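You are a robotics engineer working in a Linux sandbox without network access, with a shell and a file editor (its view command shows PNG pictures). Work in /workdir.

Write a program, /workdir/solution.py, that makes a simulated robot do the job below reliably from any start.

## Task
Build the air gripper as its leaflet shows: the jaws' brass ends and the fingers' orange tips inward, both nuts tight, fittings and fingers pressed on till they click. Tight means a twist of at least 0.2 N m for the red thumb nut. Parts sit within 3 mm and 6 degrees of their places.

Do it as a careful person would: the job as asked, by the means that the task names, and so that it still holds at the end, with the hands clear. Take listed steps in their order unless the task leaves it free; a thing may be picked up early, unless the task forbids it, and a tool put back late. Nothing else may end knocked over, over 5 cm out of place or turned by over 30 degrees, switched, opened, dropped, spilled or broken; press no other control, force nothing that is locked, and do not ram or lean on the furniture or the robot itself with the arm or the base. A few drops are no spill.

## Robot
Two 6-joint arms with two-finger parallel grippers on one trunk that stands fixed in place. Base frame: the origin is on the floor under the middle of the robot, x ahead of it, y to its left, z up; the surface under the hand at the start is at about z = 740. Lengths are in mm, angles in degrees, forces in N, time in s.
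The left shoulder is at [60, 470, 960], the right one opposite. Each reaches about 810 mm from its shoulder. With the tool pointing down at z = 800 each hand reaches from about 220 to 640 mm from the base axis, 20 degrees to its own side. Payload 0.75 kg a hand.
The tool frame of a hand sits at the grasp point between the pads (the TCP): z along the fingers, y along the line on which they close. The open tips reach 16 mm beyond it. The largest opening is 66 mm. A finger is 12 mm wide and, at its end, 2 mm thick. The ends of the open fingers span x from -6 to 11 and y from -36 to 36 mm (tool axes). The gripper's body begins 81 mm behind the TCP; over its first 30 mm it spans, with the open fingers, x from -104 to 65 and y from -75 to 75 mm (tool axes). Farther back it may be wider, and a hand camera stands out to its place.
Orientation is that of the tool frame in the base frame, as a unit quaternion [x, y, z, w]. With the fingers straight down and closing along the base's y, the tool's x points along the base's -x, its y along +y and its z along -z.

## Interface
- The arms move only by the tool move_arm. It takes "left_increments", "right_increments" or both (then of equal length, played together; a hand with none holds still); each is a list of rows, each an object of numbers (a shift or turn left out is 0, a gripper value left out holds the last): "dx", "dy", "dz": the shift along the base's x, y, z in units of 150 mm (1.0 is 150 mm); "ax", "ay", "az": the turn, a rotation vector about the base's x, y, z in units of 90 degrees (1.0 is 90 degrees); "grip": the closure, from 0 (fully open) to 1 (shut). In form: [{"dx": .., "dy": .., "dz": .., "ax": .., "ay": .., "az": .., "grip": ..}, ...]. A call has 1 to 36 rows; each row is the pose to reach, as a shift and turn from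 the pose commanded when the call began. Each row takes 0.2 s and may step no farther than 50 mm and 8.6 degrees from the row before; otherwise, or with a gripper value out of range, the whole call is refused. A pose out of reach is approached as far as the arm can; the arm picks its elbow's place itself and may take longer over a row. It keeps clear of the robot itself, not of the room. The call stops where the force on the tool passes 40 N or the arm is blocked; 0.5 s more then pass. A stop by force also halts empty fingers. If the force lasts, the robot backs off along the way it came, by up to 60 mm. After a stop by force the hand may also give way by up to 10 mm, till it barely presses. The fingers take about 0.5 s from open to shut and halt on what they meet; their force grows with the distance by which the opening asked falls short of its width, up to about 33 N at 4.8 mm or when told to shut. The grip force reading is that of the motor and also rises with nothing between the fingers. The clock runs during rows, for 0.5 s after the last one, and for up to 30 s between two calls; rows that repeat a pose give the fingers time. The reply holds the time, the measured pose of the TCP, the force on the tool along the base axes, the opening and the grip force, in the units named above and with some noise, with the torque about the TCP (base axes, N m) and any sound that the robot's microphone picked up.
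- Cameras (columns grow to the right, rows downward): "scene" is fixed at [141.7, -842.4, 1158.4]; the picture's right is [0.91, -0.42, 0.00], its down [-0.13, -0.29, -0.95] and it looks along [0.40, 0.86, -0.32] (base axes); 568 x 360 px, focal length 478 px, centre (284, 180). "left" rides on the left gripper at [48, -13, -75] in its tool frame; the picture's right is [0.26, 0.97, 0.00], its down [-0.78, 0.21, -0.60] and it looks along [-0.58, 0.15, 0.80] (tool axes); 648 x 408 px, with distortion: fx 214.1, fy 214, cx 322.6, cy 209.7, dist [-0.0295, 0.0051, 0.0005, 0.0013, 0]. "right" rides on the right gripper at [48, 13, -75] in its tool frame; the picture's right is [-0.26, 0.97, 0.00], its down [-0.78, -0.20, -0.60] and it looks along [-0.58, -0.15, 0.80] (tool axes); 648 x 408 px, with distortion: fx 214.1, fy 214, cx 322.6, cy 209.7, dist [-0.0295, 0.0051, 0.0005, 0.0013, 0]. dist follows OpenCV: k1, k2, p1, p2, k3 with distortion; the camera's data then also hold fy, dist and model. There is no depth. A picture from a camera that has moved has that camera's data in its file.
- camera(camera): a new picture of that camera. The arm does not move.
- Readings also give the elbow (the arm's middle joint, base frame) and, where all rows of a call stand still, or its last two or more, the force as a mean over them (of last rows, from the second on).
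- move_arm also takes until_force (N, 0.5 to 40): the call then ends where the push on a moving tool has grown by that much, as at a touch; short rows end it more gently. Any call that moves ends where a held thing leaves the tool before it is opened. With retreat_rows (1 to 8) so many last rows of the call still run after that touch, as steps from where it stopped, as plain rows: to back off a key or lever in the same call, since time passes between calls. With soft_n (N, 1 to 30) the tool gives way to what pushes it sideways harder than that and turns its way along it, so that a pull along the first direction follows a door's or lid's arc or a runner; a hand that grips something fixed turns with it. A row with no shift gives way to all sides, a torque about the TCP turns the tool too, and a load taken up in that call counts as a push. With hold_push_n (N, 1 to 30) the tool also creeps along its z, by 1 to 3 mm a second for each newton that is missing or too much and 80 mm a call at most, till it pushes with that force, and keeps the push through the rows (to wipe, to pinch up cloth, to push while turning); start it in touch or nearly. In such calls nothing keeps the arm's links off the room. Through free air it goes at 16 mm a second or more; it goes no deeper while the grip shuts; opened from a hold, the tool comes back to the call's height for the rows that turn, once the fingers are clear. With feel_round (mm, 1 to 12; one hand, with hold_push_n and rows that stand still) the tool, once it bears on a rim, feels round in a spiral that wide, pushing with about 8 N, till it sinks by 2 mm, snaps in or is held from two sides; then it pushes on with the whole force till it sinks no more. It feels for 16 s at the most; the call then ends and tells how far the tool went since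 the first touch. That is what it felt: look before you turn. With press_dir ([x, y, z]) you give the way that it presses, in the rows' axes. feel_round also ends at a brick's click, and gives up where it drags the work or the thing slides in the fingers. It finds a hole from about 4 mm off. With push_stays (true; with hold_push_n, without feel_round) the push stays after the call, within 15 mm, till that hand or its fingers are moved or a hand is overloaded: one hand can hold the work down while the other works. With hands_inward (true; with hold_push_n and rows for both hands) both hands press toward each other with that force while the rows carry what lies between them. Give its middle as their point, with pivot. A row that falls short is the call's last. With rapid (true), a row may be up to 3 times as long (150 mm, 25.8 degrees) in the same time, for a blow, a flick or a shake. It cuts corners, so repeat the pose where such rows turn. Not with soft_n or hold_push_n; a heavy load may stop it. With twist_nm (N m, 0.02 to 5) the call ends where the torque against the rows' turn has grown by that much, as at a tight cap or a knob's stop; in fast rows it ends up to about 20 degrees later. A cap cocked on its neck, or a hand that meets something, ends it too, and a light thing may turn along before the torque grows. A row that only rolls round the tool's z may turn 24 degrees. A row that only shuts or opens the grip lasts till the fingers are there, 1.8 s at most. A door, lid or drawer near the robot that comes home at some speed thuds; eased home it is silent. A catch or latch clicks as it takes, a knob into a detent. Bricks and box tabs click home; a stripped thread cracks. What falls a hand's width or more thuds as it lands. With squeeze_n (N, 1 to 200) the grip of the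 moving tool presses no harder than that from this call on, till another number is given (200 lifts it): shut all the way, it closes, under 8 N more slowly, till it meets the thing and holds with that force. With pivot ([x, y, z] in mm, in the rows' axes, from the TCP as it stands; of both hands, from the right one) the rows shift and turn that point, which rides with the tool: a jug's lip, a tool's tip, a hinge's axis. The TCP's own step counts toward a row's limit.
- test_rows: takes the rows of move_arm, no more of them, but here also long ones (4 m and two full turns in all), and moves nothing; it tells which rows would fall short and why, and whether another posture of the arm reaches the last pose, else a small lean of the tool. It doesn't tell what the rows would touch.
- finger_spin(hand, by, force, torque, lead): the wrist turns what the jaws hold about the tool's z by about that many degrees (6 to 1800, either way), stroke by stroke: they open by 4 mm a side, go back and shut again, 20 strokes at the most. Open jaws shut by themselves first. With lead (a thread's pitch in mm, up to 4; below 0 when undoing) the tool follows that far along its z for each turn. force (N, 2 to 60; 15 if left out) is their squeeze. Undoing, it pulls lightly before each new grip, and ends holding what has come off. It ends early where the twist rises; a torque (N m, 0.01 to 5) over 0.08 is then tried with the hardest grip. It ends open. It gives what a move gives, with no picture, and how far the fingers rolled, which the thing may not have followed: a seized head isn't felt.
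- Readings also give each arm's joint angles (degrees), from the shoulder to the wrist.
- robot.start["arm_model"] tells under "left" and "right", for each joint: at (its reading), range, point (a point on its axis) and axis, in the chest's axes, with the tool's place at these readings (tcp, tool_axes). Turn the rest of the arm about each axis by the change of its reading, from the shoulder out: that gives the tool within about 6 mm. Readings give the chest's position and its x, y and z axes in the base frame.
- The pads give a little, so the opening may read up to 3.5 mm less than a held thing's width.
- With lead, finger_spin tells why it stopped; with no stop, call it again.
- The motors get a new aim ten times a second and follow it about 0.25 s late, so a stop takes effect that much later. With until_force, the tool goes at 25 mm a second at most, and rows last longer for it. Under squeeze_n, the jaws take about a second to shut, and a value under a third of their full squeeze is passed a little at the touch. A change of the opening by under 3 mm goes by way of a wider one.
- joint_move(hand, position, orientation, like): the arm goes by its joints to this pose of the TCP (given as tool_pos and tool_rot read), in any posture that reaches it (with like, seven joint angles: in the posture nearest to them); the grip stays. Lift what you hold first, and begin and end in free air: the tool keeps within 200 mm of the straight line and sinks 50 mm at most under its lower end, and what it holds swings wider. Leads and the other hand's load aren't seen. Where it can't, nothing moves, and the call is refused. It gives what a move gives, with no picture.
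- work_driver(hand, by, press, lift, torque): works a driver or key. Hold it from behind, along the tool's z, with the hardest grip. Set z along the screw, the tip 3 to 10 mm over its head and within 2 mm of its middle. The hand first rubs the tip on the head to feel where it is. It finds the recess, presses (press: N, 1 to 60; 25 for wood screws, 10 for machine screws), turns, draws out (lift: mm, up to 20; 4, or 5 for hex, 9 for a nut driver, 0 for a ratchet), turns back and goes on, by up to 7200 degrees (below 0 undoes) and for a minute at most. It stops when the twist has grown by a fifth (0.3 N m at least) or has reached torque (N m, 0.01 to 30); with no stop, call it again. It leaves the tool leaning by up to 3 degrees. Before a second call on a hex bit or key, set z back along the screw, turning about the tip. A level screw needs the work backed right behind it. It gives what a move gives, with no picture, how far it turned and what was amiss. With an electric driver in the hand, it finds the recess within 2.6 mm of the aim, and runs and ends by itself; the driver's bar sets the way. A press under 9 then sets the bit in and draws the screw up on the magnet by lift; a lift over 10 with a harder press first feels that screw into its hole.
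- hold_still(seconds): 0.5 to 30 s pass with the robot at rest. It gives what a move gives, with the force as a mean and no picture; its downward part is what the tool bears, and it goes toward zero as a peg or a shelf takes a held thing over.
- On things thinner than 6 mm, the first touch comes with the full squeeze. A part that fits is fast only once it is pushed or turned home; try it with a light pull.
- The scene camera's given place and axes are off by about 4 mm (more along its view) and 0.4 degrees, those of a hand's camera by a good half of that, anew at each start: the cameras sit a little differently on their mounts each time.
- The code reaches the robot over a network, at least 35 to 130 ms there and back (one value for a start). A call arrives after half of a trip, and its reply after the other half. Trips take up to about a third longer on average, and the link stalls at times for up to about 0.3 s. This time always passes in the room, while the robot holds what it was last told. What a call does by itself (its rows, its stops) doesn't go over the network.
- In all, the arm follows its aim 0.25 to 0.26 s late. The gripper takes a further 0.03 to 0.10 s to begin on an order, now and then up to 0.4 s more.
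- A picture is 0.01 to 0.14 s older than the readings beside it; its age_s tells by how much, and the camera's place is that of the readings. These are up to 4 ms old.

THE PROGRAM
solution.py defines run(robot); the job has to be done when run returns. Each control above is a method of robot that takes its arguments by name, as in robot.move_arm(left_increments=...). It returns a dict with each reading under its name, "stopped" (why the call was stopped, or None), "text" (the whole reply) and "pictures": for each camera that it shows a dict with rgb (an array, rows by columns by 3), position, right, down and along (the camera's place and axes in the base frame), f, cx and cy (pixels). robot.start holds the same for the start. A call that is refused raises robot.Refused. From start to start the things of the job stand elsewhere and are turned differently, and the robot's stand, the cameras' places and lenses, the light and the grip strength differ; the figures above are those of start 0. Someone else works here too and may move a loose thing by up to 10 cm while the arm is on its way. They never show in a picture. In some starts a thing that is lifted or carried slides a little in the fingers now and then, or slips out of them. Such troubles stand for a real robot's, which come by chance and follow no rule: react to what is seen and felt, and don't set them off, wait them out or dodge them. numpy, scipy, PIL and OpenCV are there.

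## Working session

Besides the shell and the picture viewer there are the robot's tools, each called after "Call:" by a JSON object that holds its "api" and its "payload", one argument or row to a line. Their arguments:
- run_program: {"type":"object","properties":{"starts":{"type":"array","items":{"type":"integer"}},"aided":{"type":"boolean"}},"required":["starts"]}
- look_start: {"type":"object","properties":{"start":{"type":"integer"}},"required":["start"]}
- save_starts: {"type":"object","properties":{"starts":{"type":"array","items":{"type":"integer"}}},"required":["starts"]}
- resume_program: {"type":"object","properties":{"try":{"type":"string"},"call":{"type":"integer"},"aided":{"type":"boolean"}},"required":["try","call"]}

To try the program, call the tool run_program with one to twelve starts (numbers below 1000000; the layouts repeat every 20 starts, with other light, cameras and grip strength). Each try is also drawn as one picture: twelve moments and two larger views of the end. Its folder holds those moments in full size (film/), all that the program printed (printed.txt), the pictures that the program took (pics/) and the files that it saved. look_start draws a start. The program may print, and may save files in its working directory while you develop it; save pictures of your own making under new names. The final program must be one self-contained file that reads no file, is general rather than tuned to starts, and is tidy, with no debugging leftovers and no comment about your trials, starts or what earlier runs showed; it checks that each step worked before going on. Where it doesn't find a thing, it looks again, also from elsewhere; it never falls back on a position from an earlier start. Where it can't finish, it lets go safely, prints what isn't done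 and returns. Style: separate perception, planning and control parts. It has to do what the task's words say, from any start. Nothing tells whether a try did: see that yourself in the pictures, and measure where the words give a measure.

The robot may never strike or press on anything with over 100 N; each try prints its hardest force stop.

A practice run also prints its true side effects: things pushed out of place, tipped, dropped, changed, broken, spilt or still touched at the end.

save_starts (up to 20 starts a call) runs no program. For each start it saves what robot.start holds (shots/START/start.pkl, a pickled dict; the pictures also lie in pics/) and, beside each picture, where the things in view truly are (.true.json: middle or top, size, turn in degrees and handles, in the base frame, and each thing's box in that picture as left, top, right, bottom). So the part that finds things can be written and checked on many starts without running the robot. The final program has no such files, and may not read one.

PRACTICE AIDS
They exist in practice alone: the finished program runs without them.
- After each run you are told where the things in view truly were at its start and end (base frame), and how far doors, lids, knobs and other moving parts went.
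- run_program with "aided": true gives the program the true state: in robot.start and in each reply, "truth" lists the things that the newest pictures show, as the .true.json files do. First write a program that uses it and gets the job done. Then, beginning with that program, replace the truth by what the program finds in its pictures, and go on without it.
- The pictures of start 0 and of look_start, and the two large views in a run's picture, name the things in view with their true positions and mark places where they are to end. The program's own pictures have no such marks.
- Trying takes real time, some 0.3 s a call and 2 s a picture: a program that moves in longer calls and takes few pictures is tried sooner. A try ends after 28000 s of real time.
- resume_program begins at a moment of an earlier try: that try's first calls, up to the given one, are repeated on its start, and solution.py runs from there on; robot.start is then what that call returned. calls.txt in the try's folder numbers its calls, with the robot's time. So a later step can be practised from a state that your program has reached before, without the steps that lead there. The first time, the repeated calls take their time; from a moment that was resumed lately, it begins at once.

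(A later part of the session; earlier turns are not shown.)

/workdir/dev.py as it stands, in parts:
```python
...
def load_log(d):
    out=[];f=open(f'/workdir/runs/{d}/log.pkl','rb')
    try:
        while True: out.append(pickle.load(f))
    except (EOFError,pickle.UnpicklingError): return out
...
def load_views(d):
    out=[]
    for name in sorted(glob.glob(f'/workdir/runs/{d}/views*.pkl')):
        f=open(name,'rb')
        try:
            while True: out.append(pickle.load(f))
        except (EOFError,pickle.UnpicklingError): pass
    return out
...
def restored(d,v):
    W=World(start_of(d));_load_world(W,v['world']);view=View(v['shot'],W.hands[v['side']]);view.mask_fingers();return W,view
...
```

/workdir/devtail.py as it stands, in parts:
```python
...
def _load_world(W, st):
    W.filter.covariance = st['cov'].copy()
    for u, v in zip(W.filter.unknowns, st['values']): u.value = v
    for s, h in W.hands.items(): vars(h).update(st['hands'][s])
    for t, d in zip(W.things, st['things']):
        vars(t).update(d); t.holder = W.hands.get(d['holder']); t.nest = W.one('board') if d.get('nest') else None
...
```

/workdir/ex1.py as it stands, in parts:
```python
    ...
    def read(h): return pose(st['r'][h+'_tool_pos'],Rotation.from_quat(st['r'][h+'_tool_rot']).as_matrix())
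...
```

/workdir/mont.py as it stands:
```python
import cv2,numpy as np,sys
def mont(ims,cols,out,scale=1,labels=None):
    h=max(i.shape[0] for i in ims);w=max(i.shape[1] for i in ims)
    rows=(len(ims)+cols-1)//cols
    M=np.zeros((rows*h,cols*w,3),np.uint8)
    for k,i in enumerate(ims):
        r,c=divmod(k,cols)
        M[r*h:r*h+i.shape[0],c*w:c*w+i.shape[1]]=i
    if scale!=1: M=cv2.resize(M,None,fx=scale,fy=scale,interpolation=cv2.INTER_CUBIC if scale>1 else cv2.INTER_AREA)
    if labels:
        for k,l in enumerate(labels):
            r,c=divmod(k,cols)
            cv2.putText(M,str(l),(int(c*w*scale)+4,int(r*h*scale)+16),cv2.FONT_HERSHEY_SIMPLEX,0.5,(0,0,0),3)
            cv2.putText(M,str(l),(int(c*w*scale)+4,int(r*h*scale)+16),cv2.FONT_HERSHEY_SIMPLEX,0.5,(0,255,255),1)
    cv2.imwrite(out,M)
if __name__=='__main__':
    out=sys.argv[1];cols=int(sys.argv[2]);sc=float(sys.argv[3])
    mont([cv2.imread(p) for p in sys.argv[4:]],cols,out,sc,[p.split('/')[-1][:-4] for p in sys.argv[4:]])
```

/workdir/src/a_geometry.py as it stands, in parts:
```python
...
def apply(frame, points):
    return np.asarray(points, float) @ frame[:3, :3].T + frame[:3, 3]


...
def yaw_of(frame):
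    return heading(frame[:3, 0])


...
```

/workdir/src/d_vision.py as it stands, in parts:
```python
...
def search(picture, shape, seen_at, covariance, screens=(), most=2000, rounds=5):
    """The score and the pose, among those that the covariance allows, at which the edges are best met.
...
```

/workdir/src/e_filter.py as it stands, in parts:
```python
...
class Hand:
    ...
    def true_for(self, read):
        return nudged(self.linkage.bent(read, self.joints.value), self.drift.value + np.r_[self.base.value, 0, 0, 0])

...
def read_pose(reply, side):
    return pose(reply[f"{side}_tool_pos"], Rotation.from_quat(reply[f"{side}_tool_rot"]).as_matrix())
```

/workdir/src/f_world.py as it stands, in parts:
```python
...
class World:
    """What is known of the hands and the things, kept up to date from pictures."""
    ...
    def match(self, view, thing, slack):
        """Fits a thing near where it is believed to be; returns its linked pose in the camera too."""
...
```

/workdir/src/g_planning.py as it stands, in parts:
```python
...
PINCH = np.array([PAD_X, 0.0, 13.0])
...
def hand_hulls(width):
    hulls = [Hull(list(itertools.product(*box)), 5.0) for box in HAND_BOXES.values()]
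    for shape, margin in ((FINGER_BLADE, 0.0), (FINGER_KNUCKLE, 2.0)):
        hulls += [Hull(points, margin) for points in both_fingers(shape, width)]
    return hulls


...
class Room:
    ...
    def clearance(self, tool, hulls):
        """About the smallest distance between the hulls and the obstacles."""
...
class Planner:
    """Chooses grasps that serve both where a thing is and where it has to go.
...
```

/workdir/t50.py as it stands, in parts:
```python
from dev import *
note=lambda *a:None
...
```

```bash
cd /workdir && cat src/h_control.py; cat src/c_models.py
```

```text
# ======================================================================================
# Control: one arm
# ======================================================================================

ROW_UNITS = np.array([150.0, 150, 150, 90, 90, 90])
ROW_KEYS = ("dx", "dy", "dz", "ax", "ay", "az")
MOST_ROWS = 34
FRICTION_LAG = np.array([0.1, 1.0, 0.3, 0.22, 0.12, 0.12])
JOINT_GIVE = np.array([1.0, 1.0, 1.0, 3.0, 3.0, 3.0])


class Setback(Exception):
    """A step didn't go as planned; it may be tried again."""


class Arm:
    """Moves a hand to true poses.

    Friction keeps each joint behind its order by a small angle, in the direction it last turned. The
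    order leads by that angle, so that the tool goes straight even where a joint turns round. aim is the
    reading that the present order should give in free air. twist is the torque that the wrist feels
    against a clockwise turn.
    """

    def __init__(self, robot, hand):
        self.robot, self.hand, self.side = robot, hand, hand.side
        self.aim = hand.read
        self.lead = np.zeros(6)
        self.reply = robot.start  # dev
        self.twist = 0.0
        self.opening = OPEN_WIDTH
        self.clicked = False

    @property
    def tool(self):
        return self.hand.true_for(self.hand.read)

    @property  # dev
    def force(self):  # dev
        return np.array(self.reply[f"{self.side}_ft_force"])  # dev

    def take_in(self, reply):
        self.reply = reply  # dev
        for sound in re.findall("snap|click|pop", reply.get("heard") or ""):
            self.clicked = sound != "pop"
        self.hand.move_to(read_pose(reply, self.side))
        self.hand.width = reply[f"{self.side}_grip_width"]
        self.twist = -self.hand.read[:3, 2] @ reply[f"{self.side}_torque"]
        return reply

    def order(self, aim, lead):
        """The shoulder's friction grows with the reach."""
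        linkage = self.hand.linkage
        reach = np.linalg.norm((linkage.wrist(aim) - linkage.shoulder)[:2])
        return linkage.bent(aim, lead * FRICTION_LAG * (1, 0.3 + reach / 800, 1, 1, 1, 1))

    def leading(self, aims, keep_lead):
        """Rows for the aims, as (order, aim, lead); a step that is too long for one row takes several."""
        rows = [(self.order(self.aim, self.lead), self.aim, self.lead)]
        for aim in aims:
            last_order, last_aim, last_lead = rows[-1]
            turned = np.linalg.solve(self.hand.linkage.slopes(aim), gap(aim, last_aim))
            lead = last_lead if keep_lead else np.clip(last_lead + turned / 0.04, -1, 1)
            step = gap(self.order(aim, lead), last_order)
            count = int(max(np.linalg.norm(step[:3]) / 48, np.linalg.norm(step[3:]) / 8.4)) + 1
            rows += [(nudged(last_order, step * k / count), nudged(last_aim, gap(aim, last_aim) * k / count),
                      last_lead + (lead - last_lead) * k / count) for k in range(1, count + 1)]
        return rows[1:]

    def play(self, aims, opening=None, keep_lead=False, **options):
        """Runs through the aims, in as many calls as it takes. Returns False if the twist asked for stopped it."""
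        if opening is not None:
            self.opening = float(np.clip(opening, 0, OPEN_WIDTH))
        rows = self.leading(aims, keep_lead)
        while rows:
            start = self.order(self.aim, self.lead)
            steps = [gap(order, start) for order, _, _ in rows[:MOST_ROWS]]
            increments = [dict(zip(ROW_KEYS, (step / ROW_UNITS).tolist()), grip=1 - self.opening / OPEN_WIDTH)
                          for step in itertools.takewhile(lambda step: np.linalg.norm(step[3:]) < 165, steps)]
            try:
                reply = self.take_in(self.robot.move_arm(**{f"{self.side}_increments": increments}, **options))
            except self.robot.Refused as refusal:
                raise Setback(refusal) from refusal
            _, self.aim, self.lead = rows[len(increments) - 1]
            del rows[:len(increments)]
            if reply["stopped"]:
                self.lead = np.zeros(6)
                self.settle()
                if "torque grew" in reply["stopped"]:
                    return False
                raise Setback(reply["stopped"])
        return True

    def settle(self):
        """Takes the reading as the aim; right only where the tool hangs free."""
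        self.aim = self.hand.read

    def ease(self):
        """Takes most of the push off, but never pulls: the order still leads the way it last went."""
        self.play([self.hand.read], keep_lead=True)

    def follow(self, tools, opening=None, **options):
        """Runs through true poses, after the fingers have gone to the opening if one is given."""
        aims = [self.aim] * (opening is not None) + [self.hand.read_for(tool) for tool in tools]
        return self.play(aims, opening, **options)

    def glide(self, tool, pace):
        """Goes straight to a true pose, by about pace mm a row."""
        step = gap(self.hand.read_for(tool), self.aim)
        count = int(max(np.linalg.norm(step[:3]) / pace, np.linalg.norm(step[3:]) / min(0.5 * pace, 8))) + 1
        self.play([nudged(self.aim, step * (k + 1) / count) for k in range(count)])

    def press(self, tool, depth):
        """Orders a pose that far below where the tool is held up, such that the soft joints push it straight down."""
        rises = self.hand.linkage.slopes(tool)[2]
        angles = JOINT_GIVE * rises
        self.glide(self.hand.linkage.bent(tool, -depth * angles / (rises @ angles)), 3.0)

    def approach(self, tool, pace=4.0):
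        """Glides through free air."""
        self.glide(tool, pace)
        self.settle()

    def travel(self, room, goal, hulls, opening=None):
        tools = way(self.hand.linkage, room, hulls, self.hand.true_for(self.aim), goal)
        self.play([self.hand.read_for(tool) for tool in tools], opening)
        self.settle()

    def lift(self, height):
        """Rises as far as it is let; the step after it finds out what is amiss."""
        with contextlib.suppress(Setback):
            self.approach(within_reach(self.hand.linkage, raised(self.tool, height), 7.0), 6.0)

    def set_opening(self, opening):
        self.play([self.aim], opening)


# ======================================================================================
# Perception: the robot's fingers and the things of the job
# ======================================================================================

OPEN_WIDTH = 66.0
PAD_X = 2.7
FINGER_BLADE = np.array([(7.9, 0, 16), (-1.8, 0, 16), (7.9, 2, 16), (-1.8, 2, 16), (-20.6, 5.2, -35.8),
                         (-20.6, 25, -35.8), (19.4, 27, -40.8), (20.5, 5, -43.5), (-20, 6, -64)])
FINGER_KNUCKLE = np.array([(x, y, z) for x, z in ((20, -41), (26, -46), (28.5, -53), (29, -67), (-20, -64))
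                           for y in (5, 29)])


def both_fingers(points, width):
    """Points of one finger, given from its pad outward, on both fingers in the tool's frame."""
    return [(np.asarray(points, float) + (0, width / 2, 0)) * (1, side, 1) for side in (1, -1)]


def finger_outline(width):
    """The edges of the fingertips that stand out against the table."""
    shape = Shape()
    corners = [(7.2, 0, 16), (-1.8, 0, 16), (-20.6, 5.2, -35.8), (7.9, 2, 16), (19.4, 27, -40.8), (5, 6, -15)]
    for side, (front, back, heel, crest, knee, inside) in zip((1, -1), both_fingers(corners, width)):
        inward = np.array([0.0, -side, 0.0])
        for start, end, first, last, normal in ((front, back, 0.1, 0.9, inward), (back, heel, 0.04, 1.0, inward),
                                                (crest, knee, 0.03, 0.6, unit((1, 0, 0.2)))):
            shape.add_edge(start + first * (end - start), start + last * (end - start),
                           (normal, inside, "black"), (-normal, inside, "black"))
    return shape


def turned_piece(shape, radius, z0, z1, side, top=None, top_radius=None, at=(0, 0), **options):
    """Adds a round solid, conical if it has another radius at its top."""
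    lower, upper = circle(radius, *at), circle(top_radius or radius, *at)
    return shape.solid(at_height(lower, z0), at_height(upper, z1), side, top, **options)


# Places on the body. Its frame lies on the table under the bore, with y along the row of studs.
PORTS = [(-43.0, side * 25.0, 42.0) for side in (-1, 1)]
SENSOR_HOLES = [(0.0, side * 82.0, 46.0) for side in (-1, 1)]
STUD_Y, STUD_TOP = 54.0, 88.0
BLOCK_TOP = 58.0
GUIDE_HEIGHT, COVER_HEIGHT = 16.0, 5.0
PLATE_TOP, BOARD_TOP, REST_TOP = 10.0, 16.0, 12.0


def body_shape():
    shape = Shape().prism(rectangle(-59.7, 59.7, -84.7, 84.7), 0, PLATE_TOP, "steel", "bright", edges=("upper",))
    shape.prism(rectangle(-23.85, 23.85, -65.85, 65.85), 22, BLOCK_TOP, "black", "dim")
    shape.prism(rectangle(-55.7, -23.85, -43.85, 43.85), 22, 42, "black", "dim")
    shape.mark(circle(14.9), BLOCK_TOP, "bright", "dim")
    for side, port, hole in zip((-1, 1), PORTS, SENSOR_HOLES):
        shape.prism(rectangle(-10.85, 10.85, *sorted((side * 65.85, side * 91.8))), 22, 46, "black", "dim")
        for x, y, z in (port, hole):
            shape.mark(circle(5.85, x, y), z, "bright", "dim")
        stud = (0, side * STUD_Y)
        turned_piece(shape, 3.9, BLOCK_TOP, STUD_TOP - 2, "steel", at=stud, edges=("side",))
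        turned_piece(shape, 3.9, STUD_TOP - 2, STUD_TOP, "steel", "bright", 3.0, at=stud, edges=("upper",))
    return shape


def slotted_plate(height, slot, side, top, slot_inside):
    """The guide or the cover: the frame around the slot hides things, the slot doesn't."""
    shape = Shape().prism(rectangle(-24, 24, -66, 66), 0, height, side, top)
    shape.solids.clear()
    x, y = slot
    for bar in ((-24, -x, -66, 66), (x, 24, -66, 66), (-x, x, y, 66), (-x, x, -66, -y)):
        shape.prism(rectangle(*bar), 0, height, side, edges=())
    shape.mark(rectangle(-x, x, -y, y), height, slot_inside, top)
    for end in (-1, 1):
        shape.mark(circle(4.5, 0, end * STUD_Y), height, "any", top)
    return shape


def board_shape():
    return Shape().prism(rectangle(-89.9, 89.9, -79.9, 79.9), 0, BOARD_TOP, "steel", "grey", edges=("upper",))


def leaflet_shape():
    """The lower part of the leaning card, with room at its sides. Its frame lies under the front edge."""
    lower, upper = rectangle(0, 3, -218, 218), rectangle(140, 143, -218, 218)
    shape = Shape().solid(at_height(lower, 0), at_height(upper, 200), "bright", edges=())
    left, right, rise = np.array([0, 210.0, 0]), np.array([0, -210.0, 0]), np.array([70.0, 0, 100])
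    face = (unit((-1, 0, 0.7)), rise, "bright")
    shape.add_edge(left, right, face, (UP, -rise * (1, 0, 0), "mat"))
    for corner in (left, right):
        shape.add_edge(corner, corner + rise, face, (-face[0], rise, "bright"))
    return shape


def jaw_shape():
    """Its frame lies under the post, with y toward the brass end."""
    shape = Shape().prism(rectangle(-8, 8, -10.05, 9.9), 0, 11, "steel", "bright")
    shape.prism(rectangle(-7.85, 7.85, 9.9, 16), 0, 11, "gold")
    return shape.prism(rectangle(-5.9, 5.9, -5.9, 5.9), 11, 30.6, "steel", "bright", edges=("side", "upper"))


def finger_shape():
    """Its frame lies under the socket, with y toward the orange tip."""
    shape = Shape().prism(rectangle(-9.3, 9.3, -9.35, 9.35), 0, 51.6, "black")
    return shape.prism(rectangle(-9.5, 9.5, 9.35, 20.7), 36, 51.8, "orange")


def nut_shape():
    shape = turned_piece(Shape(), 7.3, 0, 16.2, "red")
    return turned_piece(shape, 12.6, 16.2, 26.8, "red").mark(circle(4.4), 26.8, "any", "red")


def piston_shape():
    shape = turned_piece(Shape(), 12.7, 0, 7.8, "black", edges=())
    from_below = Shape().mark(circle(11.8), 0, "steel", "any").mark(circle(12.95), -4.2, "bright", "black")
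    shape.include(from_below, pose(rotation=turn((180, 0, 0))))
    turned_piece(shape, 12.95, 7.8, 10.7, "bright", rounded=True)
    turned_piece(shape, 5.85, 10.7, 29.5, "gold", edges=("side", "lower"))
    return turned_piece(shape, 5.85, 29.5, 34.7, "gold", top_radius=3.45, edges=("side", "upper"))


def sensor_shape():
    shape = turned_piece(Shape(), 4.0, 0, 24.5, "steel", edges=("side", "lower"))
    return turned_piece(shape, 6.5, 24.5, 43.4, "gold")


def fitting_shape():
    shape = turned_piece(Shape(), 4.0, 0, 11, "steel", edges=("side", "lower"))
    turned_piece(shape, 6.8, 11, 28.5, "steel", edges=("side",))
    return turned_piece(shape, 7.05, 28.5, 31.8, "blue").mark(circle(3.0), 31.8, "any", "blue")


class Kind:
    """A sort of thing.

    keys are patches by which it is noticed: stuff, place on the thing and size; the first is the most
    telling. turns are the turns about its own z that leave it as it was; a round thing has all of them.
    falls are the tilts, about x and y, at which it can lie or lean when it has fallen.
    """

    def __init__(self, name, shape, keys, turns=(0,), falls=(), fixed=False, levels=(0.0,)):
        self.name, self.shape, self.keys, self.fixed, self.levels = name, shape, keys, fixed, levels
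        self.round = turns is None
        self.turns = tuple(range(-180, 180, 15)) if self.round else turns
        self.corners = shape.corners()
        low, high = self.corners.min(0), self.corners.max(0)
        self.middle, self.radius = (low + high) / 2, np.linalg.norm(high - low) / 2
        self.small = bool(self.radius < 40)
        self.rests = [self.resting(turn((x, y, 0))) for x, y in ((0, 0), *falls)]
        self.side_rests = [rest for rest in self.rests if 60 < tilt_of(rest) < 120]

    def resting(self, rotation):
        """Its pose, so turned, on the level z = 0 with its middle over the origin."""
        return pose((*-(rotation @ self.middle)[:2], -(self.corners @ rotation[2]).min()), rotation)

    def least_support(self, place):
        """The share of its edges that must show. Lying, some parts show mostly bare steel, which mirrors the mat."""
        return {"fitting": 0.21, "piston": 0.27}.get(self.name, 0.3) if lies(place) else 0.3

    def least_merit(self, place):
        """What it takes to be believed when found anew. Long, straight, grey edges also fit in wrong places."""
        return self.least_support(place) + (0.14 if self.name in ("guide", "body") else 0.04)

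    def handicap(self, place):
        """A fallen pose has to fit better than an upright one; more so the guide's featureless underside."""
        return 0.1 if self.name == "guide" and lies(place) else 0.03 * fallen(place)

    def play(self, place, shift, swivel, axes=np.eye(3)):
        """The covariance of its pose where it rests; fallen, it can also rock."""
        if fallen(place):
            return spread_matrix((shift, shift, 1.0 if self.small else 3.0, 2.5, 2.5, swivel), axes)
        return spread_matrix((shift, shift, 0.2, 0.05, 0.05, 0.0 if self.round else swivel), axes)


PLATE_FALLS = ((8, 0), (20, 0), (32, 0), (44, 0), (0, 14), (0, 27))
KINDS = {kind.name: kind for kind in (
    Kind("body", body_shape(), [("black", (0, 0, BLOCK_TOP), (48, 132))], fixed=True),
    Kind("board", board_shape(), [("grey", (0, 0, BOARD_TOP), (180, 160))], turns=(0, 180)),
    Kind("leaflet", leaflet_shape(), []),
    Kind("rest", Shape().prism(rectangle(-30, 30, -50, 50), 0, REST_TOP / 2, "steel", edges=()), []),
    Kind("guide", slotted_plate(GUIDE_HEIGHT, (8.47, 34.45), "steel", "grey", "steel"),
         [("grey", (0, 0, GUIDE_HEIGHT), (48, 132))], turns=(0, 180), falls=(*PLATE_FALLS, (90, 0), (180, 0))),
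    Kind("cover", slotted_plate(COVER_HEIGHT, (6.6, 32.0), "blue", "blue", "any"),
         [("blue", (0, 0, COVER_HEIGHT), (48, 132))], turns=(0, 180), falls=PLATE_FALLS, levels=(REST_TOP, 0.0)),
    Kind("finger", finger_shape(), [("orange", (0, 15, 46), (14, 14))],
         falls=((0, 90), (0, -90), (90, 0), (-72.5, 0), (0, 180))),
    Kind("nut", nut_shape(), [("red", (0, 0, 22), (24, 24))], turns=None, falls=((0, 72), (0, 90), (0, 180))),
    Kind("sensor", sensor_shape(), [("gold", (0, 0, 36), (14, 14))], turns=None, falls=((0, 87), (0, 180))),
    Kind("fitting", fitting_shape(), [("blue", (0, 0, 31), (12, 12))], turns=None, falls=((0, 90), (0, 180))),
    Kind("piston", piston_shape(), [("gold", (0, 0, 24), (14, 14))], turns=None, falls=((0, 111), (0, 90))),
    Kind("jaw", jaw_shape(), [("gold", (0, 13, 7), (10, 10)), ("grey", (0, 0, 28), (12, 12))],
         falls=((0, 93), (0, -93), (96, 0), (-90, 0), (-117, 0))),
)}
PAIRS = ("fitting", "sensor", "jaw", "nut", "finger")
NESTS = {"fitting": [(-60, 0, 5), (0, 0, 5)], "nut": [(-60, -55, 16), (0, -55, 16)],
         "sensor": [(-60, 55, 4), (0, 55, 4)], "piston": [(60, 0, 16)]}
```

```bash
cd /workdir && grep -n -A42 "PLAN sensor" runs/033_start458/printed.txt | cut -c1-200 | head -120; cat src/*.py | grep -n "def _\|# dev" | wc -l; cat devtail.py | head -120
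```

```text
60


# ---- development only ----
import pickle as _pickle, time as _time, sys as _sys, os as _os, traceback as _tb
np.set_printoptions(precision=1, suppress=True, linewidth=200)
_NAMES={'gripper piston':'piston','jaw guide':'guide','blue cover plate':'cover','sliding jaw':'jaw','yellow sensor':'sensor','gripper finger':'finger','air fitting':'fitting','red thumb nut':'nut','kit board':'board'}
class _Tap:
    """Logs every call."""
    def __init__(self, robot):
        self.robot, self.start, self.Refused, self.log = robot, robot.start, robot.Refused, []
        self.notes = open('notes.txt', 'w'); self.t0 = _time.time(); self.file = open('log.pkl', 'wb'); self.calls = 0; self.time = 0
        self.state = None; self.places = {}; self.tcp = {}
        if RESUME:
            self.state = _pickle.load(open(f'/workdir/runs/{RESUME[0]}/ckpt_{RESUME[1]:04d}.pkl', 'rb'))
            self.calls = RESUME[1]; self.now = robot.start; self.start = self.state['start']
        _pickle.dump(('start', {}, self.start), self.file)
        self.views = open('views.pkl', 'wb'); self.parts = 0
    def __getattr__(self, name):
        def call(**kw):
            self.calls += 1
            r = getattr(self.robot, name)(**kw)
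            if name != 'camera': _pickle.dump((name, kw, r, self.calls), self.file); self.file.flush()
            self.time = r.get('time', self.time); self.last = r; self.tcp.update({s: np.array(r[s + '_tool_pos']) for s in ('left', 'right') if s + '_tool_pos' in r}); _watch(r)
            extra = [l for l in r['text'].split('\n') if l and not l.startswith(('time', 'left_', 'right_', 'left joints', 'right joints', 'chest', 'truth', 'stops so far'))] if name != 'camera' else []
            if extra or r['stopped']: note('   !!', name, r['stopped'] or '', *[e for e in extra if not r['stopped'] or r['stopped'] not in e])
            return r
        return call
def note(*a):
    print(f'[{_TAP.calls} {_TAP.time:.0f}s]', *a, file=_TAP.notes, flush=True)
def _tap(robot):
    global _TAP
    _TAP = _Tap(robot); return _TAP
def _plain(o):
    return {k: v for k, v in vars(o).items() if isinstance(v, (int, float, bool, str, np.ndarray, np.number, np.bool_, set, tuple)) or v is None}
def _world_state(W):
    return dict(cov=W.filter.covariance.astype(np.float64), values=[u.value for u in W.filter.unknowns], hands={s: _plain(h) for s, h in W.hands.items()},
                things=[dict(_plain(t), holder=t.holder.side if t.holder else None, nest=bool(t.nest)) for t in W.things])
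def _load_world(W, st):
    W.filter.covariance = st['cov'].copy()
    for u, v in zip(W.filter.unknowns, st['values']): u.value = v
    for s, h in W.hands.items(): vars(h).update(st['hands'][s])
    for t, d in zip(W.things, st['things']):
        vars(t).update(d); t.holder = W.hands.get(d['holder']); t.nest = W.one('board') if d.get('nest') else None
def _truth(r):
    t = r.get('truth') or []
    if isinstance(t, dict): t = t.get('things', [])
    return t
def _versus(t, truth):
    c = [x for x in truth if _NAMES.get(x['name']) == t.kind.name]
    if not c: return ''
    m = apply(t.pose, t.kind.middle); x = min(c, key=lambda x: np.linalg.norm(m - x['centre']))
    return f" est-true {np.round(m - x['centre'], 1)} z {x['foot_top_z'][0]:.0f} yaw {x['yaw']:.0f} tilt {x['tilt']}/{tilt_of(t.pose):.0f}"
def _sighted(job, view, t):
    note('   sight', t.kind.name + '(held)' * bool(t.holder), f'{t.support:.2f}' if t in view.seen else 'MISS', _versus(t, _truth(_TAP.last)))
def _nut(seat):
    c = [t for t in _truth(_TAP.last) if "nut" in t["name"]]
    if not c: return ''
    t = min(c, key=lambda t: np.linalg.norm(np.array(t['centre'][:2]) - seat.pose[:2, 3])); return int(t['yaw']), t['centre'][2]
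def _watch(r):
    """Notes things that moved far without being near a hand."""
    for t in _truth(r):
        key = t['name']; old = _TAP.places.setdefault(key, [])
        c = np.array(t['centre'], float)
        if not any(np.linalg.norm(c - o) < 4 for o in old):
            hands = [_TAP.tcp[s] for s in _TAP.tcp]
            if _TAP.calls > 9 and all(np.linalg.norm(c - h) > 45 for h in hands) and len(old) >= 1 + (_NAMES.get(key) in PAIRS): note('   ?? NEW PLACE', key, t['centre'], 'yaw', t['yaw'], 'tilt', t['tilt'], t['foot_top_z'])
            old.append(c)
def _looked(job, view, reply, but=()):
    W = job.world
    _pickle.dump(dict(call=_TAP.calls, side=view.hand.side, shot=reply['pictures'][view.hand.side], world=_world_state(W), truth=_truth(reply),
                      seen=[W.things.index(t) for t in view.seen]), _TAP.views); _TAP.views.flush()
    if _TAP.views.tell() > 36e6: _TAP.parts += 1; _TAP.views = open(f'views{_TAP.parts:02d}.pkl', 'wb')
    tool = view.hand.tool().pose
    near = sorted([t for t in W.known(*but) if t.kind.name not in ('board', 'leaflet')], key=lambda t: np.linalg.norm(apply(t.pose, t.kind.middle) - apply(tool, PINCH)))[:2]
    out = [f"{t.kind.name} {f'{t.support:.2f}' if t in view.seen else 'MISS'}" + _versus(t, _truth(reply)) for t in near]
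    note('   look', view.hand.side, '; '.join(out))
def _report(job):
    note('WORLD', '; '.join(f"{t.kind.name} {t.pose[:3, 3].round().astype(int)} {yaw_of(t.pose):.0f} {t.support:.2f}" if t.known else t.kind.name + ' NONE' for t in job.world.things))
def _checkpoint(job, plan=None):
    W = job.world
    st = dict(start=_TAP.start, world=_world_state(W), arms={s: dict(_plain(a), reply={k: v for k, v in a.reply.items() if k != 'pictures'}) for s, a in job.arms.items()}, job=_plain(job),
              seats=[W.things.index(s.part) if s.part else None for s in job.seats])
    if plan: st['plan'] = dict(_plain(plan), thing=W.things.index(plan.thing), hold=HOLDS[plan.thing.kind.name].index(plan.hold), seat=job.seats.index(plan.seat) if plan.seat else None)
    _pickle.dump(st, open(f'ckpt_{_TAP.calls:04d}.pkl', 'wb')); note('CKPT', _TAP.calls)
def _restore(job, st):
    W = job.world; _load_world(W, st['world']); vars(job).update(st['job'])
    for s, a in job.arms.items(): vars(a).update(st['arms'][s])
    for s, i in zip(job.seats, st['seats']):
        if i is not None: s.part = W.things[i]; s.part.seat = s
    if 'plan' in st:
        d = st['plan']; plan = Plan.__new__(Plan); vars(plan).update(d); plan.thing = W.things[d['thing']]
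        plan.hold = HOLDS[plan.thing.kind.name][d['hold']]; plan.seat = job.seats[d['seat']] if d['seat'] is not None else None
        return plan
def _dev_run(job):
    try:
        plan = _restore(job, _TAP.state) if _TAP.state else None
        if _TAP.state: note('RESUMED', *[gap(read_pose(_TAP.now, s), h.read) for s, h in job.world.hands.items() if s + '_tool_pos' in _TAP.now])
        _experiment(job, plan)
    except Exception:
        note(_tb.format_exc()); print(_tb.format_exc()[-300:])
    note('END real', round(_time.time() - _TAP.t0), 'cpu', round(_time.process_time()))
```

```bash
cd /workdir && grep -n -A50 -m1 "PLAN sensor" runs/033_start458/notes.txt | cut -c1-200; cat ex.py; cat dev.py | head -60
```

```text
58:[50 71s] PLAN sensor right lean 24  yaw -118 seat 36
59-[52 76s]    look right sensor MISS; nut MISS
60-[52 76s]    sight sensor 0.45 
61-[53 77s] lined up [-1.2  0.1 -0.1  0.1  0.1 -0.2]
62-[54 79s] at take, off [-1.   1.5 -0.6 -0.3  0.4 -0.1]
63-[55 80s] closed 11.4 33.0 [-0.1  1.1 -0.  -0.   0.5 -0.2]
64-[57 82s]    look right sensor MISS; sensor MISS
65-[57 82s]    sight sensor(held) 0.51 
66-[57 82s] in hand [-1.1  0.2  0.5 -0.1  0.1  0.1]
67-[59 85s]    look right sensor MISS; fitting MISS
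68-[59 85s]    sight sensor(held) 0.59 
69-[59 85s] in hand [-1.4  0.2  0.8 -0.2 -0.4  0.1]
70-[60 87s] lined up [ 0.8 -1.1  2.7 -0.   0.2 -0.2]
71-[61 87s]    look right sensor MISS; fitting MISS
72-[61 87s]    sight sensor(held) 0.60 
73-[61 87s] in hand [-1.5  0.2  0.9 -0.2 -0.5  0.1]
74-[62 88s] lined up [ 1.   0.2  1.   0.2 -0.2 -0.1]
75-[63 89s] sunk to 15.0 [-0.5 -1.  -0.8 -0.3 -0.   0.1] [ 1.2 -0.1  4.2]
76-[64 90s] sunk to 9.0 [-0.8 -0.9  0.1 -0.2 -0.3  0.1] [-3.8 -3.5  3.3]
77-[65 91s] sunk to 3.0 [-0.8 -1.1 -3.1 -0.4 -0.  -0. ] [3.5 2.9 7.8]
78-[66 92s] sunk to -3.0 [-1.2 -1.9 -7.6 -0.7  0.2  0. ] [ 2.8  0.8 11.9]
79-[67 96s] STIRRED [-0.8 -2.2 -7.3 -0.5  0.1  0. ] [ 8.9  7.8 -1.8]
80-[69 98s] PRESSED [-0.7 -2.2 -7.2 -0.7  0.6 -0.9] [-0.3  0.2  5. ]
81-[69 98s] SETBACK in deliver the sensor catches on its way in
82-[71 101s] lined up [-1.   0.3 -0.7  0.   0.2  0.1]
83-[72 101s]    look right sensor MISS; fitting MISS
84-[72 101s]    sight sensor(held) 0.55 
85-[72 101s] in hand [-1.1  0.2  0.7 -0.2  0.1  0.1]
86-[73 102s] lined up [ 0.3 -0.2 -0.2 -0.2  0.1  0.2]
87-[74 103s] sunk to 15.0 [-0.1 -1.4 -3.5 -0.6  0.1  0.2] [-5.2 -4.5  3.8]
88-[75 107s] STIRRED [-0.3 -1.6 -3.2 -0.3  0.1 -0.3] [14.4 12.1 -2.9]
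89-[76 108s] sunk to 9.0 [-0.5 -1.9 -3.1 -0.4  0.2  0.1] [1.5 1.8 3.3]
90-[77 109s] sunk to 3.0 [-0.2 -1.9 -5.  -0.5  0.4  0.2] [2.2 3.6 3.1]
91-[78 113s] STIRRED [-0.5 -1.7 -3.1 -0.3  0.4 -0.4] [15.3 12.7 -2. ]
92-[79 114s] sunk to -3.0 [-1.1 -2.4 -8.3 -1.   0.7 -0.2] [ 1.5  1.4 11.9]
93-[80 118s] STIRRED [-0.9 -2.5 -7.8 -0.6  0.6 -0.5] [12.6 10.3  1.4]
94-[82 120s] PRESSED [-0.5 -2.3 -7.9 -0.6  1.  -1.1] [11.5  9.6  5.8]
95-[82 120s] SETBACK in deliver the sensor catches on its way in
96-[84 122s] lined up [-0.7  0.9 -1.9  0.2  0.1  0.2]
97-[85 122s]    look right sensor MISS; fitting MISS
98-[85 122s]    sight sensor(held) 0.57 
99-[85 122s] in hand [-0.9  0.1  0.6 -0.1  0.6  0.1]
100-[86 124s] lined up [ 0.7 -1.   0.5 -0.  -0.1  0. ]
101-[87 125s] sunk to 15.0 [-0.4 -1.8 -1.8 -0.4  0.1 -0.1] [-1.7 -0.6  3.3]
102-[88 126s] sunk to 9.0 [-0.6 -1.7 -2.7 -0.4  0.1 -0.1] [2.6 2.4 3.5]
103-[89 127s] sunk to 3.0 [-0.3 -1.9 -4.  -0.5  0.3 -0.2] [2.8 4.  4.5]
104-[90 131s] STIRRED [-0.6 -2.2 -2.1 -0.5  0.6 -0.7] [11.1  9.2 -2.9]
105-[91 132s] sunk to -3.0 [-1.  -2.5 -8.1 -0.9  0.7 -0.5] [ 6.1  3.8 12.3]
106-[92 136s] STIRRED [-0.7 -3.  -7.8 -0.7  1.  -0.7] [ 0.9  2.  -1.2]
107-[94 138s] PRESSED [-0.7 -3.  -7.8 -0.8  1.2 -1.2] [-3.8 -2.9  5. ]
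108-[94 138s] SETBACK in deliver the sensor catches on its way in
def _experiment(job, plan):
    try:
        job.build()
    except (Unfinished, Setback, job.robot.Refused) as trouble:
        note('NOT FINISHED', repr(trouble)); print('NOT FINISHED', trouble)
    job.withdraw()
    print('undone', [seat.name for seat in job.seats if not seat.done])
import pickle,glob,sys,os,json,time,itertools
import numpy as np,cv2
from mont import mont
np.set_printoptions(precision=2,suppress=True,linewidth=170)
for _f in sorted(glob.glob('/workdir/src/*.py')):
    exec(compile(open(_f).read(),_f,'exec'),globals())
def draw(pic,items,scale=2,box=None,masked=True,focus=None):
    """items: (shape, pose in camera frame)"""
    im=np.clip(255*(np.clip(pic.rgb,0,None)/255.)**0.8,0,255).astype(np.uint8)[:,:,::-1].copy()
    if masked: im[pic.free==0]=(im[pic.free==0]*0.7+np.array([40,0,0])).astype(np.uint8)
    E=[Edges(pic,s,T,[o for j,o in enumerate(items) if j!=i],most=3000) for i,(s,T) in enumerate(items)]
    if box is None: box=(0,0,*pic.size)
    if isinstance(box,(int,float)):
        c=pic.project(focus) if focus is not None else pic.size/2
        c=np.clip(c,box,pic.size-box).astype(int); box=(c[0]-box,c[1]-box,c[0]+box,c[1]+box)
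    x0,y0,x1,y1=[int(b) for b in box]
    im=cv2.resize(im[y0:y1,x0:x1],None,fx=scale,fy=scale,interpolation=cv2.INTER_CUBIC)
    for e in E:
        if not len(e): continue
        off,sc=pic.edge_peaks(e,1.5); m=(sc*np.exp(-.5*(off/.6)**2)).max(0)
        for p,q in zip(e.pixel,m):
            cv2.circle(im,(int((p[0]-x0+.5)*scale*16-8),int((p[1]-y0+.5)*scale*16-8)),12,(0,255,0) if q>.3 else (255,0,255),-1,cv2.LINE_AA,4)
    return im
def show(world,view,scale=1,box=None,focus=None):
    back=inverse(view.hand.camera().pose)
    f=apply(back@focus.pose,focus.kind.middle) if focus is not None else None
    return draw(view.picture,[(t.kind.shape,back@t.pose) for t in world.known()],scale,box,focus=f)
NAMES={'gripper piston':'piston','jaw guide':'guide','blue cover plate':'cover','sliding jaw':'jaw','yellow sensor':'sensor','gripper finger':'finger','air fitting':'fitting','red thumb nut':'nut','kit board':'board'}
def truth_poses(things):
    out=[]
    for t in things:
        n=NAMES.get(t['name'])
        if n:
            T=upright(*t['centre'][:2],t['foot_top_z'][0],t['yaw']+90)
            out.append((n,T@pose((0,-{'jaw':3,'finger':5.7}.get(n,0),0))))
    return out
def truth_of(s):
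    th={}
    for f in glob.glob(f'/workdir/shots/{s%20}/pics/*.true.json'):
        for t in json.load(open(f))['things']: th[(t['name'],tuple(t['centre']))]=t
    return truth_poses(th.values())
def versus(thing,truth):
    c=[T for n,T in truth if n==thing.kind.name]
    if not c: return np.r_[thing.pose[:3,3],yaw_of(thing.pose)]
    T=min(c,key=lambda T:np.linalg.norm(T[:3,3]-thing.pose[:3,3]))
    return np.r_[thing.pose[:3,3]-T[:3,3],0 if thing.kind.round else wrap(yaw_of(thing.pose)-yaw_of(T),360/len(thing.kind.turns))]
def load_log(d):
    out=[];f=open(f'/workdir/runs/{d}/log.pkl','rb')
    try:
        while True: out.append(pickle.load(f))
    except (EOFError,pickle.UnpicklingError): return out
exec(open('/workdir/devtail.py').read())
np.set_printoptions(precision=1,suppress=True,linewidth=170)
def load_views(d):
    out=[]
    for name in sorted(glob.glob(f'/workdir/runs/{d}/views*.pkl')):
        f=open(name,'rb')
        try:
            while True: out.append(pickle.load(f))
        except (EOFError,pickle.UnpicklingError): pass
```

```bash
cd /workdir && sed -n 60,90p dev.py; cat > t51.py <<'E'
from dev import *
for run in sorted(glob.glob('runs/033_*'))+sorted(glob.glob('runs/029_*')):
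    run=run[5:]
    notes=open(f'runs/{run}/notes.txt').read().split('\n')
    import re
    V=load_views(run)
    L=load_log(run)
    i=[k for k,l in enumerate(notes) if 'PLAN sensor' in l and ' seat ' in l][0]
    j=[k for k,l in enumerate(notes) if k>i and 'sunk to -3.0' in l]
    j=j[0]
    call=int(re.match(r'\[(\d+)',notes[j]).group(1))
    v=[v for v in V if v['call']<call][-1]
    W,view=restored(run,v) if False else (None,None)
    W=World(L[0][2]); _load_world(W,v['world'])
    h=W.hands['right']
    r=[e for e in L[1:] if e[3]==call][0][2]
    tool=h.true_for(read_pose(r,'right'))
    room=Planner(W).room()
    print(run,notes[i].split('] ')[1],'| yaw',round(yaw_of(tool)),'clear closed %.1f open %.1f'%(room.clearance(tool,hand_hulls(12)),room.clearance(tool,hand_hulls(21))),notes[j].split('] ',1)[1])
E
sed -i 's/from dev import \*/from dev import *\nfrom dev import _load_world/' t51.py; python3 t51.py
```

```text
        except (EOFError,pickle.UnpicklingError): pass
    return out
def start_of(d): return pickle.load(open(f'/workdir/runs/{d}/log.pkl','rb'))[2]
def restored(d,v):
    W=World(start_of(d));_load_world(W,v['world']);view=View(v['shot'],W.hands[v['side']]);view.mask_fingers();return W,view
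def wrap(angle, period=360.0):
    return (angle + period / 2) % period - period / 2
def note(*a): print('   note:',*a)
033_start441 PLAN sensor right lean 16  yaw -120 seat 31 | yaw -106 clear closed 1.9 open 3.0 sunk to -3.0 [ 0.7 -0.6 -3.9 -0.2  0.2 -0.3] [3.5 2.7 3.8]
033_start443 PLAN sensor right lean 20  yaw -120 seat 35 | yaw -104 clear closed 0.7 open 3.0 sunk to -3.0 [ 0.1 -0.5 -3.4 -0.3  0.1  0. ] [2.8 2.4 4. ]
033_start444 PLAN sensor right lean 20  yaw -112 seat 35 | yaw -105 clear closed -0.2 open 3.1 sunk to -3.0 [-0.3 -0.1 -2.9 -0.3  0.2  0.3] [-3.2 -4.   4.8]
033_start447 PLAN sensor right lean 20  yaw -120 seat 38 | yaw -105 clear closed 1.7 open 3.1 sunk to -3.0 [-0.1 -1.4 -2.6 -0.2  0.  -0.3] [1.7 1.8 6.3]
033_start448 PLAN sensor right lean 20  yaw -120 seat 37 | yaw -105 clear closed 0.1 open 3.3 sunk to -3.0 [-0.5 -0.7 -4.4 -0.4  0.2 -0.2] [-4.  -3.1  4.5]
033_start449 PLAN sensor right lean 20  yaw -120 seat 34 | yaw -106 clear closed 0.4 open 3.0 sunk to -3.0 [-0.4 -0.4 -2.7 -0.6  0.4  0.1] [-7.7 -6.6  6.2]
033_start450 PLAN sensor right lean 28  yaw -121 seat 35 | yaw -90 clear closed 4.4 open 5.6 sunk to -3.0 [-0.1  0.2 -3.3 -0.5  0.1 -0.3] [ 0.7 -1.6  5.3]
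033_start453 PLAN sensor right lean 28  yaw -120 seat 37 | yaw -90 clear closed 4.7 open 6.8 sunk to -3.0 [ 0.1 -0.8 -3.4 -0.2  0.1  0.4] [3.7 2.5 5.1]
033_start455 PLAN sensor right lean 20  yaw -120 seat 34 | yaw -105 clear closed 0.3 open 2.3 sunk to -3.0 [-0.1 -1.4 -6.3 -0.7  0.3 -0.4] [ 7.1  4.3 10.5]
033_start456 PLAN sensor right lean 16  yaw -120 seat 32 | yaw -105 clear closed 3.1 open 4.1 sunk to -3.0 [-0.1 -0.1 -6.3 -0.4  0.4 -0.1] [-1.7 -1.2  7.4]
033_start458 PLAN sensor right lean 24  yaw -118 seat 36 | yaw -104 clear closed 0.3 open 3.1 sunk to -3.0 [-1.2 -1.9 -7.6 -0.7  0.2  0. ] [ 2.8  0.8 11.9]
033_start459 PLAN sensor right lean 20  yaw -120 seat 39 | yaw -105 clear closed -0.0 open 3.3 sunk to -3.0 [-0.4 -0.1 -2.9 -0.2  0.2  0.1] [2.8 2.7 5.7]
029_start421 PLAN sensor right lean 16  yaw -120 seat 31 | yaw -106 clear closed 1.0 open 3.4 sunk to -3.0 [-0.   0.1 -2.7 -0.3  0.6  0.1] [5.6 4.1 4.1]
029_start423 PLAN sensor right lean 20  yaw -120 seat 35 | yaw -105 clear closed 0.2 open 3.5 sunk to -3.0 [-1.1 -0.9 -2.8 -0.6  0.1 -0.1] [ 4.3  2.9 10.7]
029_start426 PLAN sensor right lean 24  yaw -120 seat 42 | yaw -105 clear closed -0.3 open 3.1 sunk to -3.0 [-0.8 -1.  -4.7 -0.1 -0.  -0.1] [0.  0.3 4.8]
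029_start428 PLAN sensor right lean 20  yaw -120 seat 36 | yaw -105 clear closed 1.8 open 4.0 sunk to -3.0 [-0.8 -0.9 -2.9 -0.3  0.1  0.3] [ 0.3 -0.1  6. ]
029_start429 PLAN sensor right lean 20  yaw -120 seat 34 | yaw -105 clear closed 0.6 open 2.6 sunk to -3.0 [-0.1 -0.6 -3.6  0.   0.1 -0.1] [3.1 2.5 2.8]
029_start430 PLAN sensor right lean 28  yaw -121 seat 35 | yaw -90 clear closed 5.0 open 5.5 sunk to -3.0 [-0.1 -1.5 -2.9 -0.2  0.1 -0. ] [-3.8 -3.5  5.6]
029_start431 PLAN sensor right lean 20  yaw -120 seat 40 | yaw -106 clear closed 0.6 open 2.6 sunk to -3.0 [-0.2  0.4 -3.3 -0.5  0.2  0.3] [4.5 2.6 6. ]
029_start432 PLAN sensor right lean 20  yaw -120 seat 34 | yaw -105 clear closed 0.2 open 2.9 sunk to -3.0 [-0.3 -0.4 -3.2 -0.3  0.2  0.1] [-1.8 -1.3  7.6]
029_start434 PLAN sensor right lean 20  yaw -120 seat 35 | yaw -105 clear closed 0.4 open 2.7 sunk to -3.0 [ 0.1 -0.2 -4.  -0.   0.5 -0.1] [2.2 1.2 5.6]
029_start437 PLAN sensor right lean 16  yaw -120 seat 31 | yaw -105 clear closed 2.1 open 3.7 sunk to -3.0 [-0.1  0.7 -4.5 -0.7  0.4 -0.2] [11.7  9.   8.7]
029_start438 PLAN sensor right lean 24  yaw -118 seat 36 | yaw -104 clear closed 0.3 open 2.4 sunk to -3.0 [-0.8 -1.6 -8.7 -0.6  0.6  0.1] [-2.8 -2.3  8.5]
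029_start439 PLAN sensor right lean 20  yaw -120 seat 40 | yaw -105 clear closed 0.5 open 2.8 sunk to -3.0 [-0.  -0.6 -2.6 -0.3  0.4  0.3] [-1.5  0.   5.8]
```

```bash
cd /workdir && cat > t51.py <<'E'
from dev import *
from dev import _load_world
import re,collections
out=collections.defaultdict(list)
for run in sorted(glob.glob('runs/033_*'))+sorted(glob.glob('runs/029_*')):
    run=run[5:]
    notes=open(f'runs/{run}/notes.txt').read().split('\n')
    V=load_views(run)
    L=load_log(run)
    W=World(L[0][2])
    for j,l in enumerate(notes):
        if 'PLAN' in l: plan=l; first=True
        if 'sunk to -3.0' in l and first:
            first=False
            call=int(re.match(r'\[(\d+)',l).group(1))
            v=[v for v in V if v['call']<call][-1]
            _load_world(W,v['world'])
            h=W.hands['right']
            r=[e for e in L[1:] if e[3]==call][0][2]
            tool=h.true_for(read_pose(r,'right'))
            room=Planner(W).room(); w=round(r['right_grip_width'])
            name=plan.split()[3]
            z=float(re.search(r'-3.0 \[(.*?)\]',l).group(1).split()[2])
            out[name,int(np.sign(round((apply(tool,PINCH)[1]+120)/25)))].append((round(room.clearance(tool,hand_hulls(w)),1),round(room.clearance(tool,hand_hulls(w+9)),1),z))
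for k,v in out.items():
    v=np.array(v); print(k,len(v),'closed min/med',v[:,0].min(),np.median(v[:,0]),'open',v[:,1].min(),np.median(v[:,1]),'z',v[:,2].min(),np.median(v[:,2]))
E
python3 t51.py; grep -ln "next_move" t*.py
```

```text
('fitting', 1) 24 closed min/med 1.9 5.199999999999999 open 1.9 4.55 z -4.7 -4.05
('fitting', -1) 24 closed min/med 1.6 5.65 open 1.5 4.95 z -4.8 -3.7
('sensor', 1) 26 closed min/med -0.3 0.6 open 2.3 3.05 z -8.7 -3.3
('sensor', -1) 24 closed min/med 4.0 6.2 open 3.3 5.5 z -4.2 -3.0
('piston', 0) 24 closed min/med -2.5 0.8500000000000001 open -2.5 0.8 z -4.0 -1.5
('guide', 0) 24 closed min/med 2.8 4.800000000000001 open 3.4 4.800000000000001 z -6.9 -3.1
('jaw', 1) 24 closed min/med 2.0 5.05 open 1.9 4.85 z -3.9 -3.3
('jaw', -1) 24 closed min/med 2.0 5.65 open 1.9 5.6 z -5.0 -2.8499999999999996
('cover', 0) 24 closed min/med -0.8 0.0 open 2.7 3.5 z -4.9 -3.7
('finger', 1) 23 closed min/med 10.0 13.5 open 11.4 13.9 z -4.1 -2.9
('finger', -1) 24 closed min/med 11.6 13.350000000000001 open 11.6 13.649999999999999 z -4.5 -3.1
('finger', 0) 1 closed min/med 14.3 14.3 open 14.4 14.4 z -3.6 -3.6
t33.py
t46.py
```

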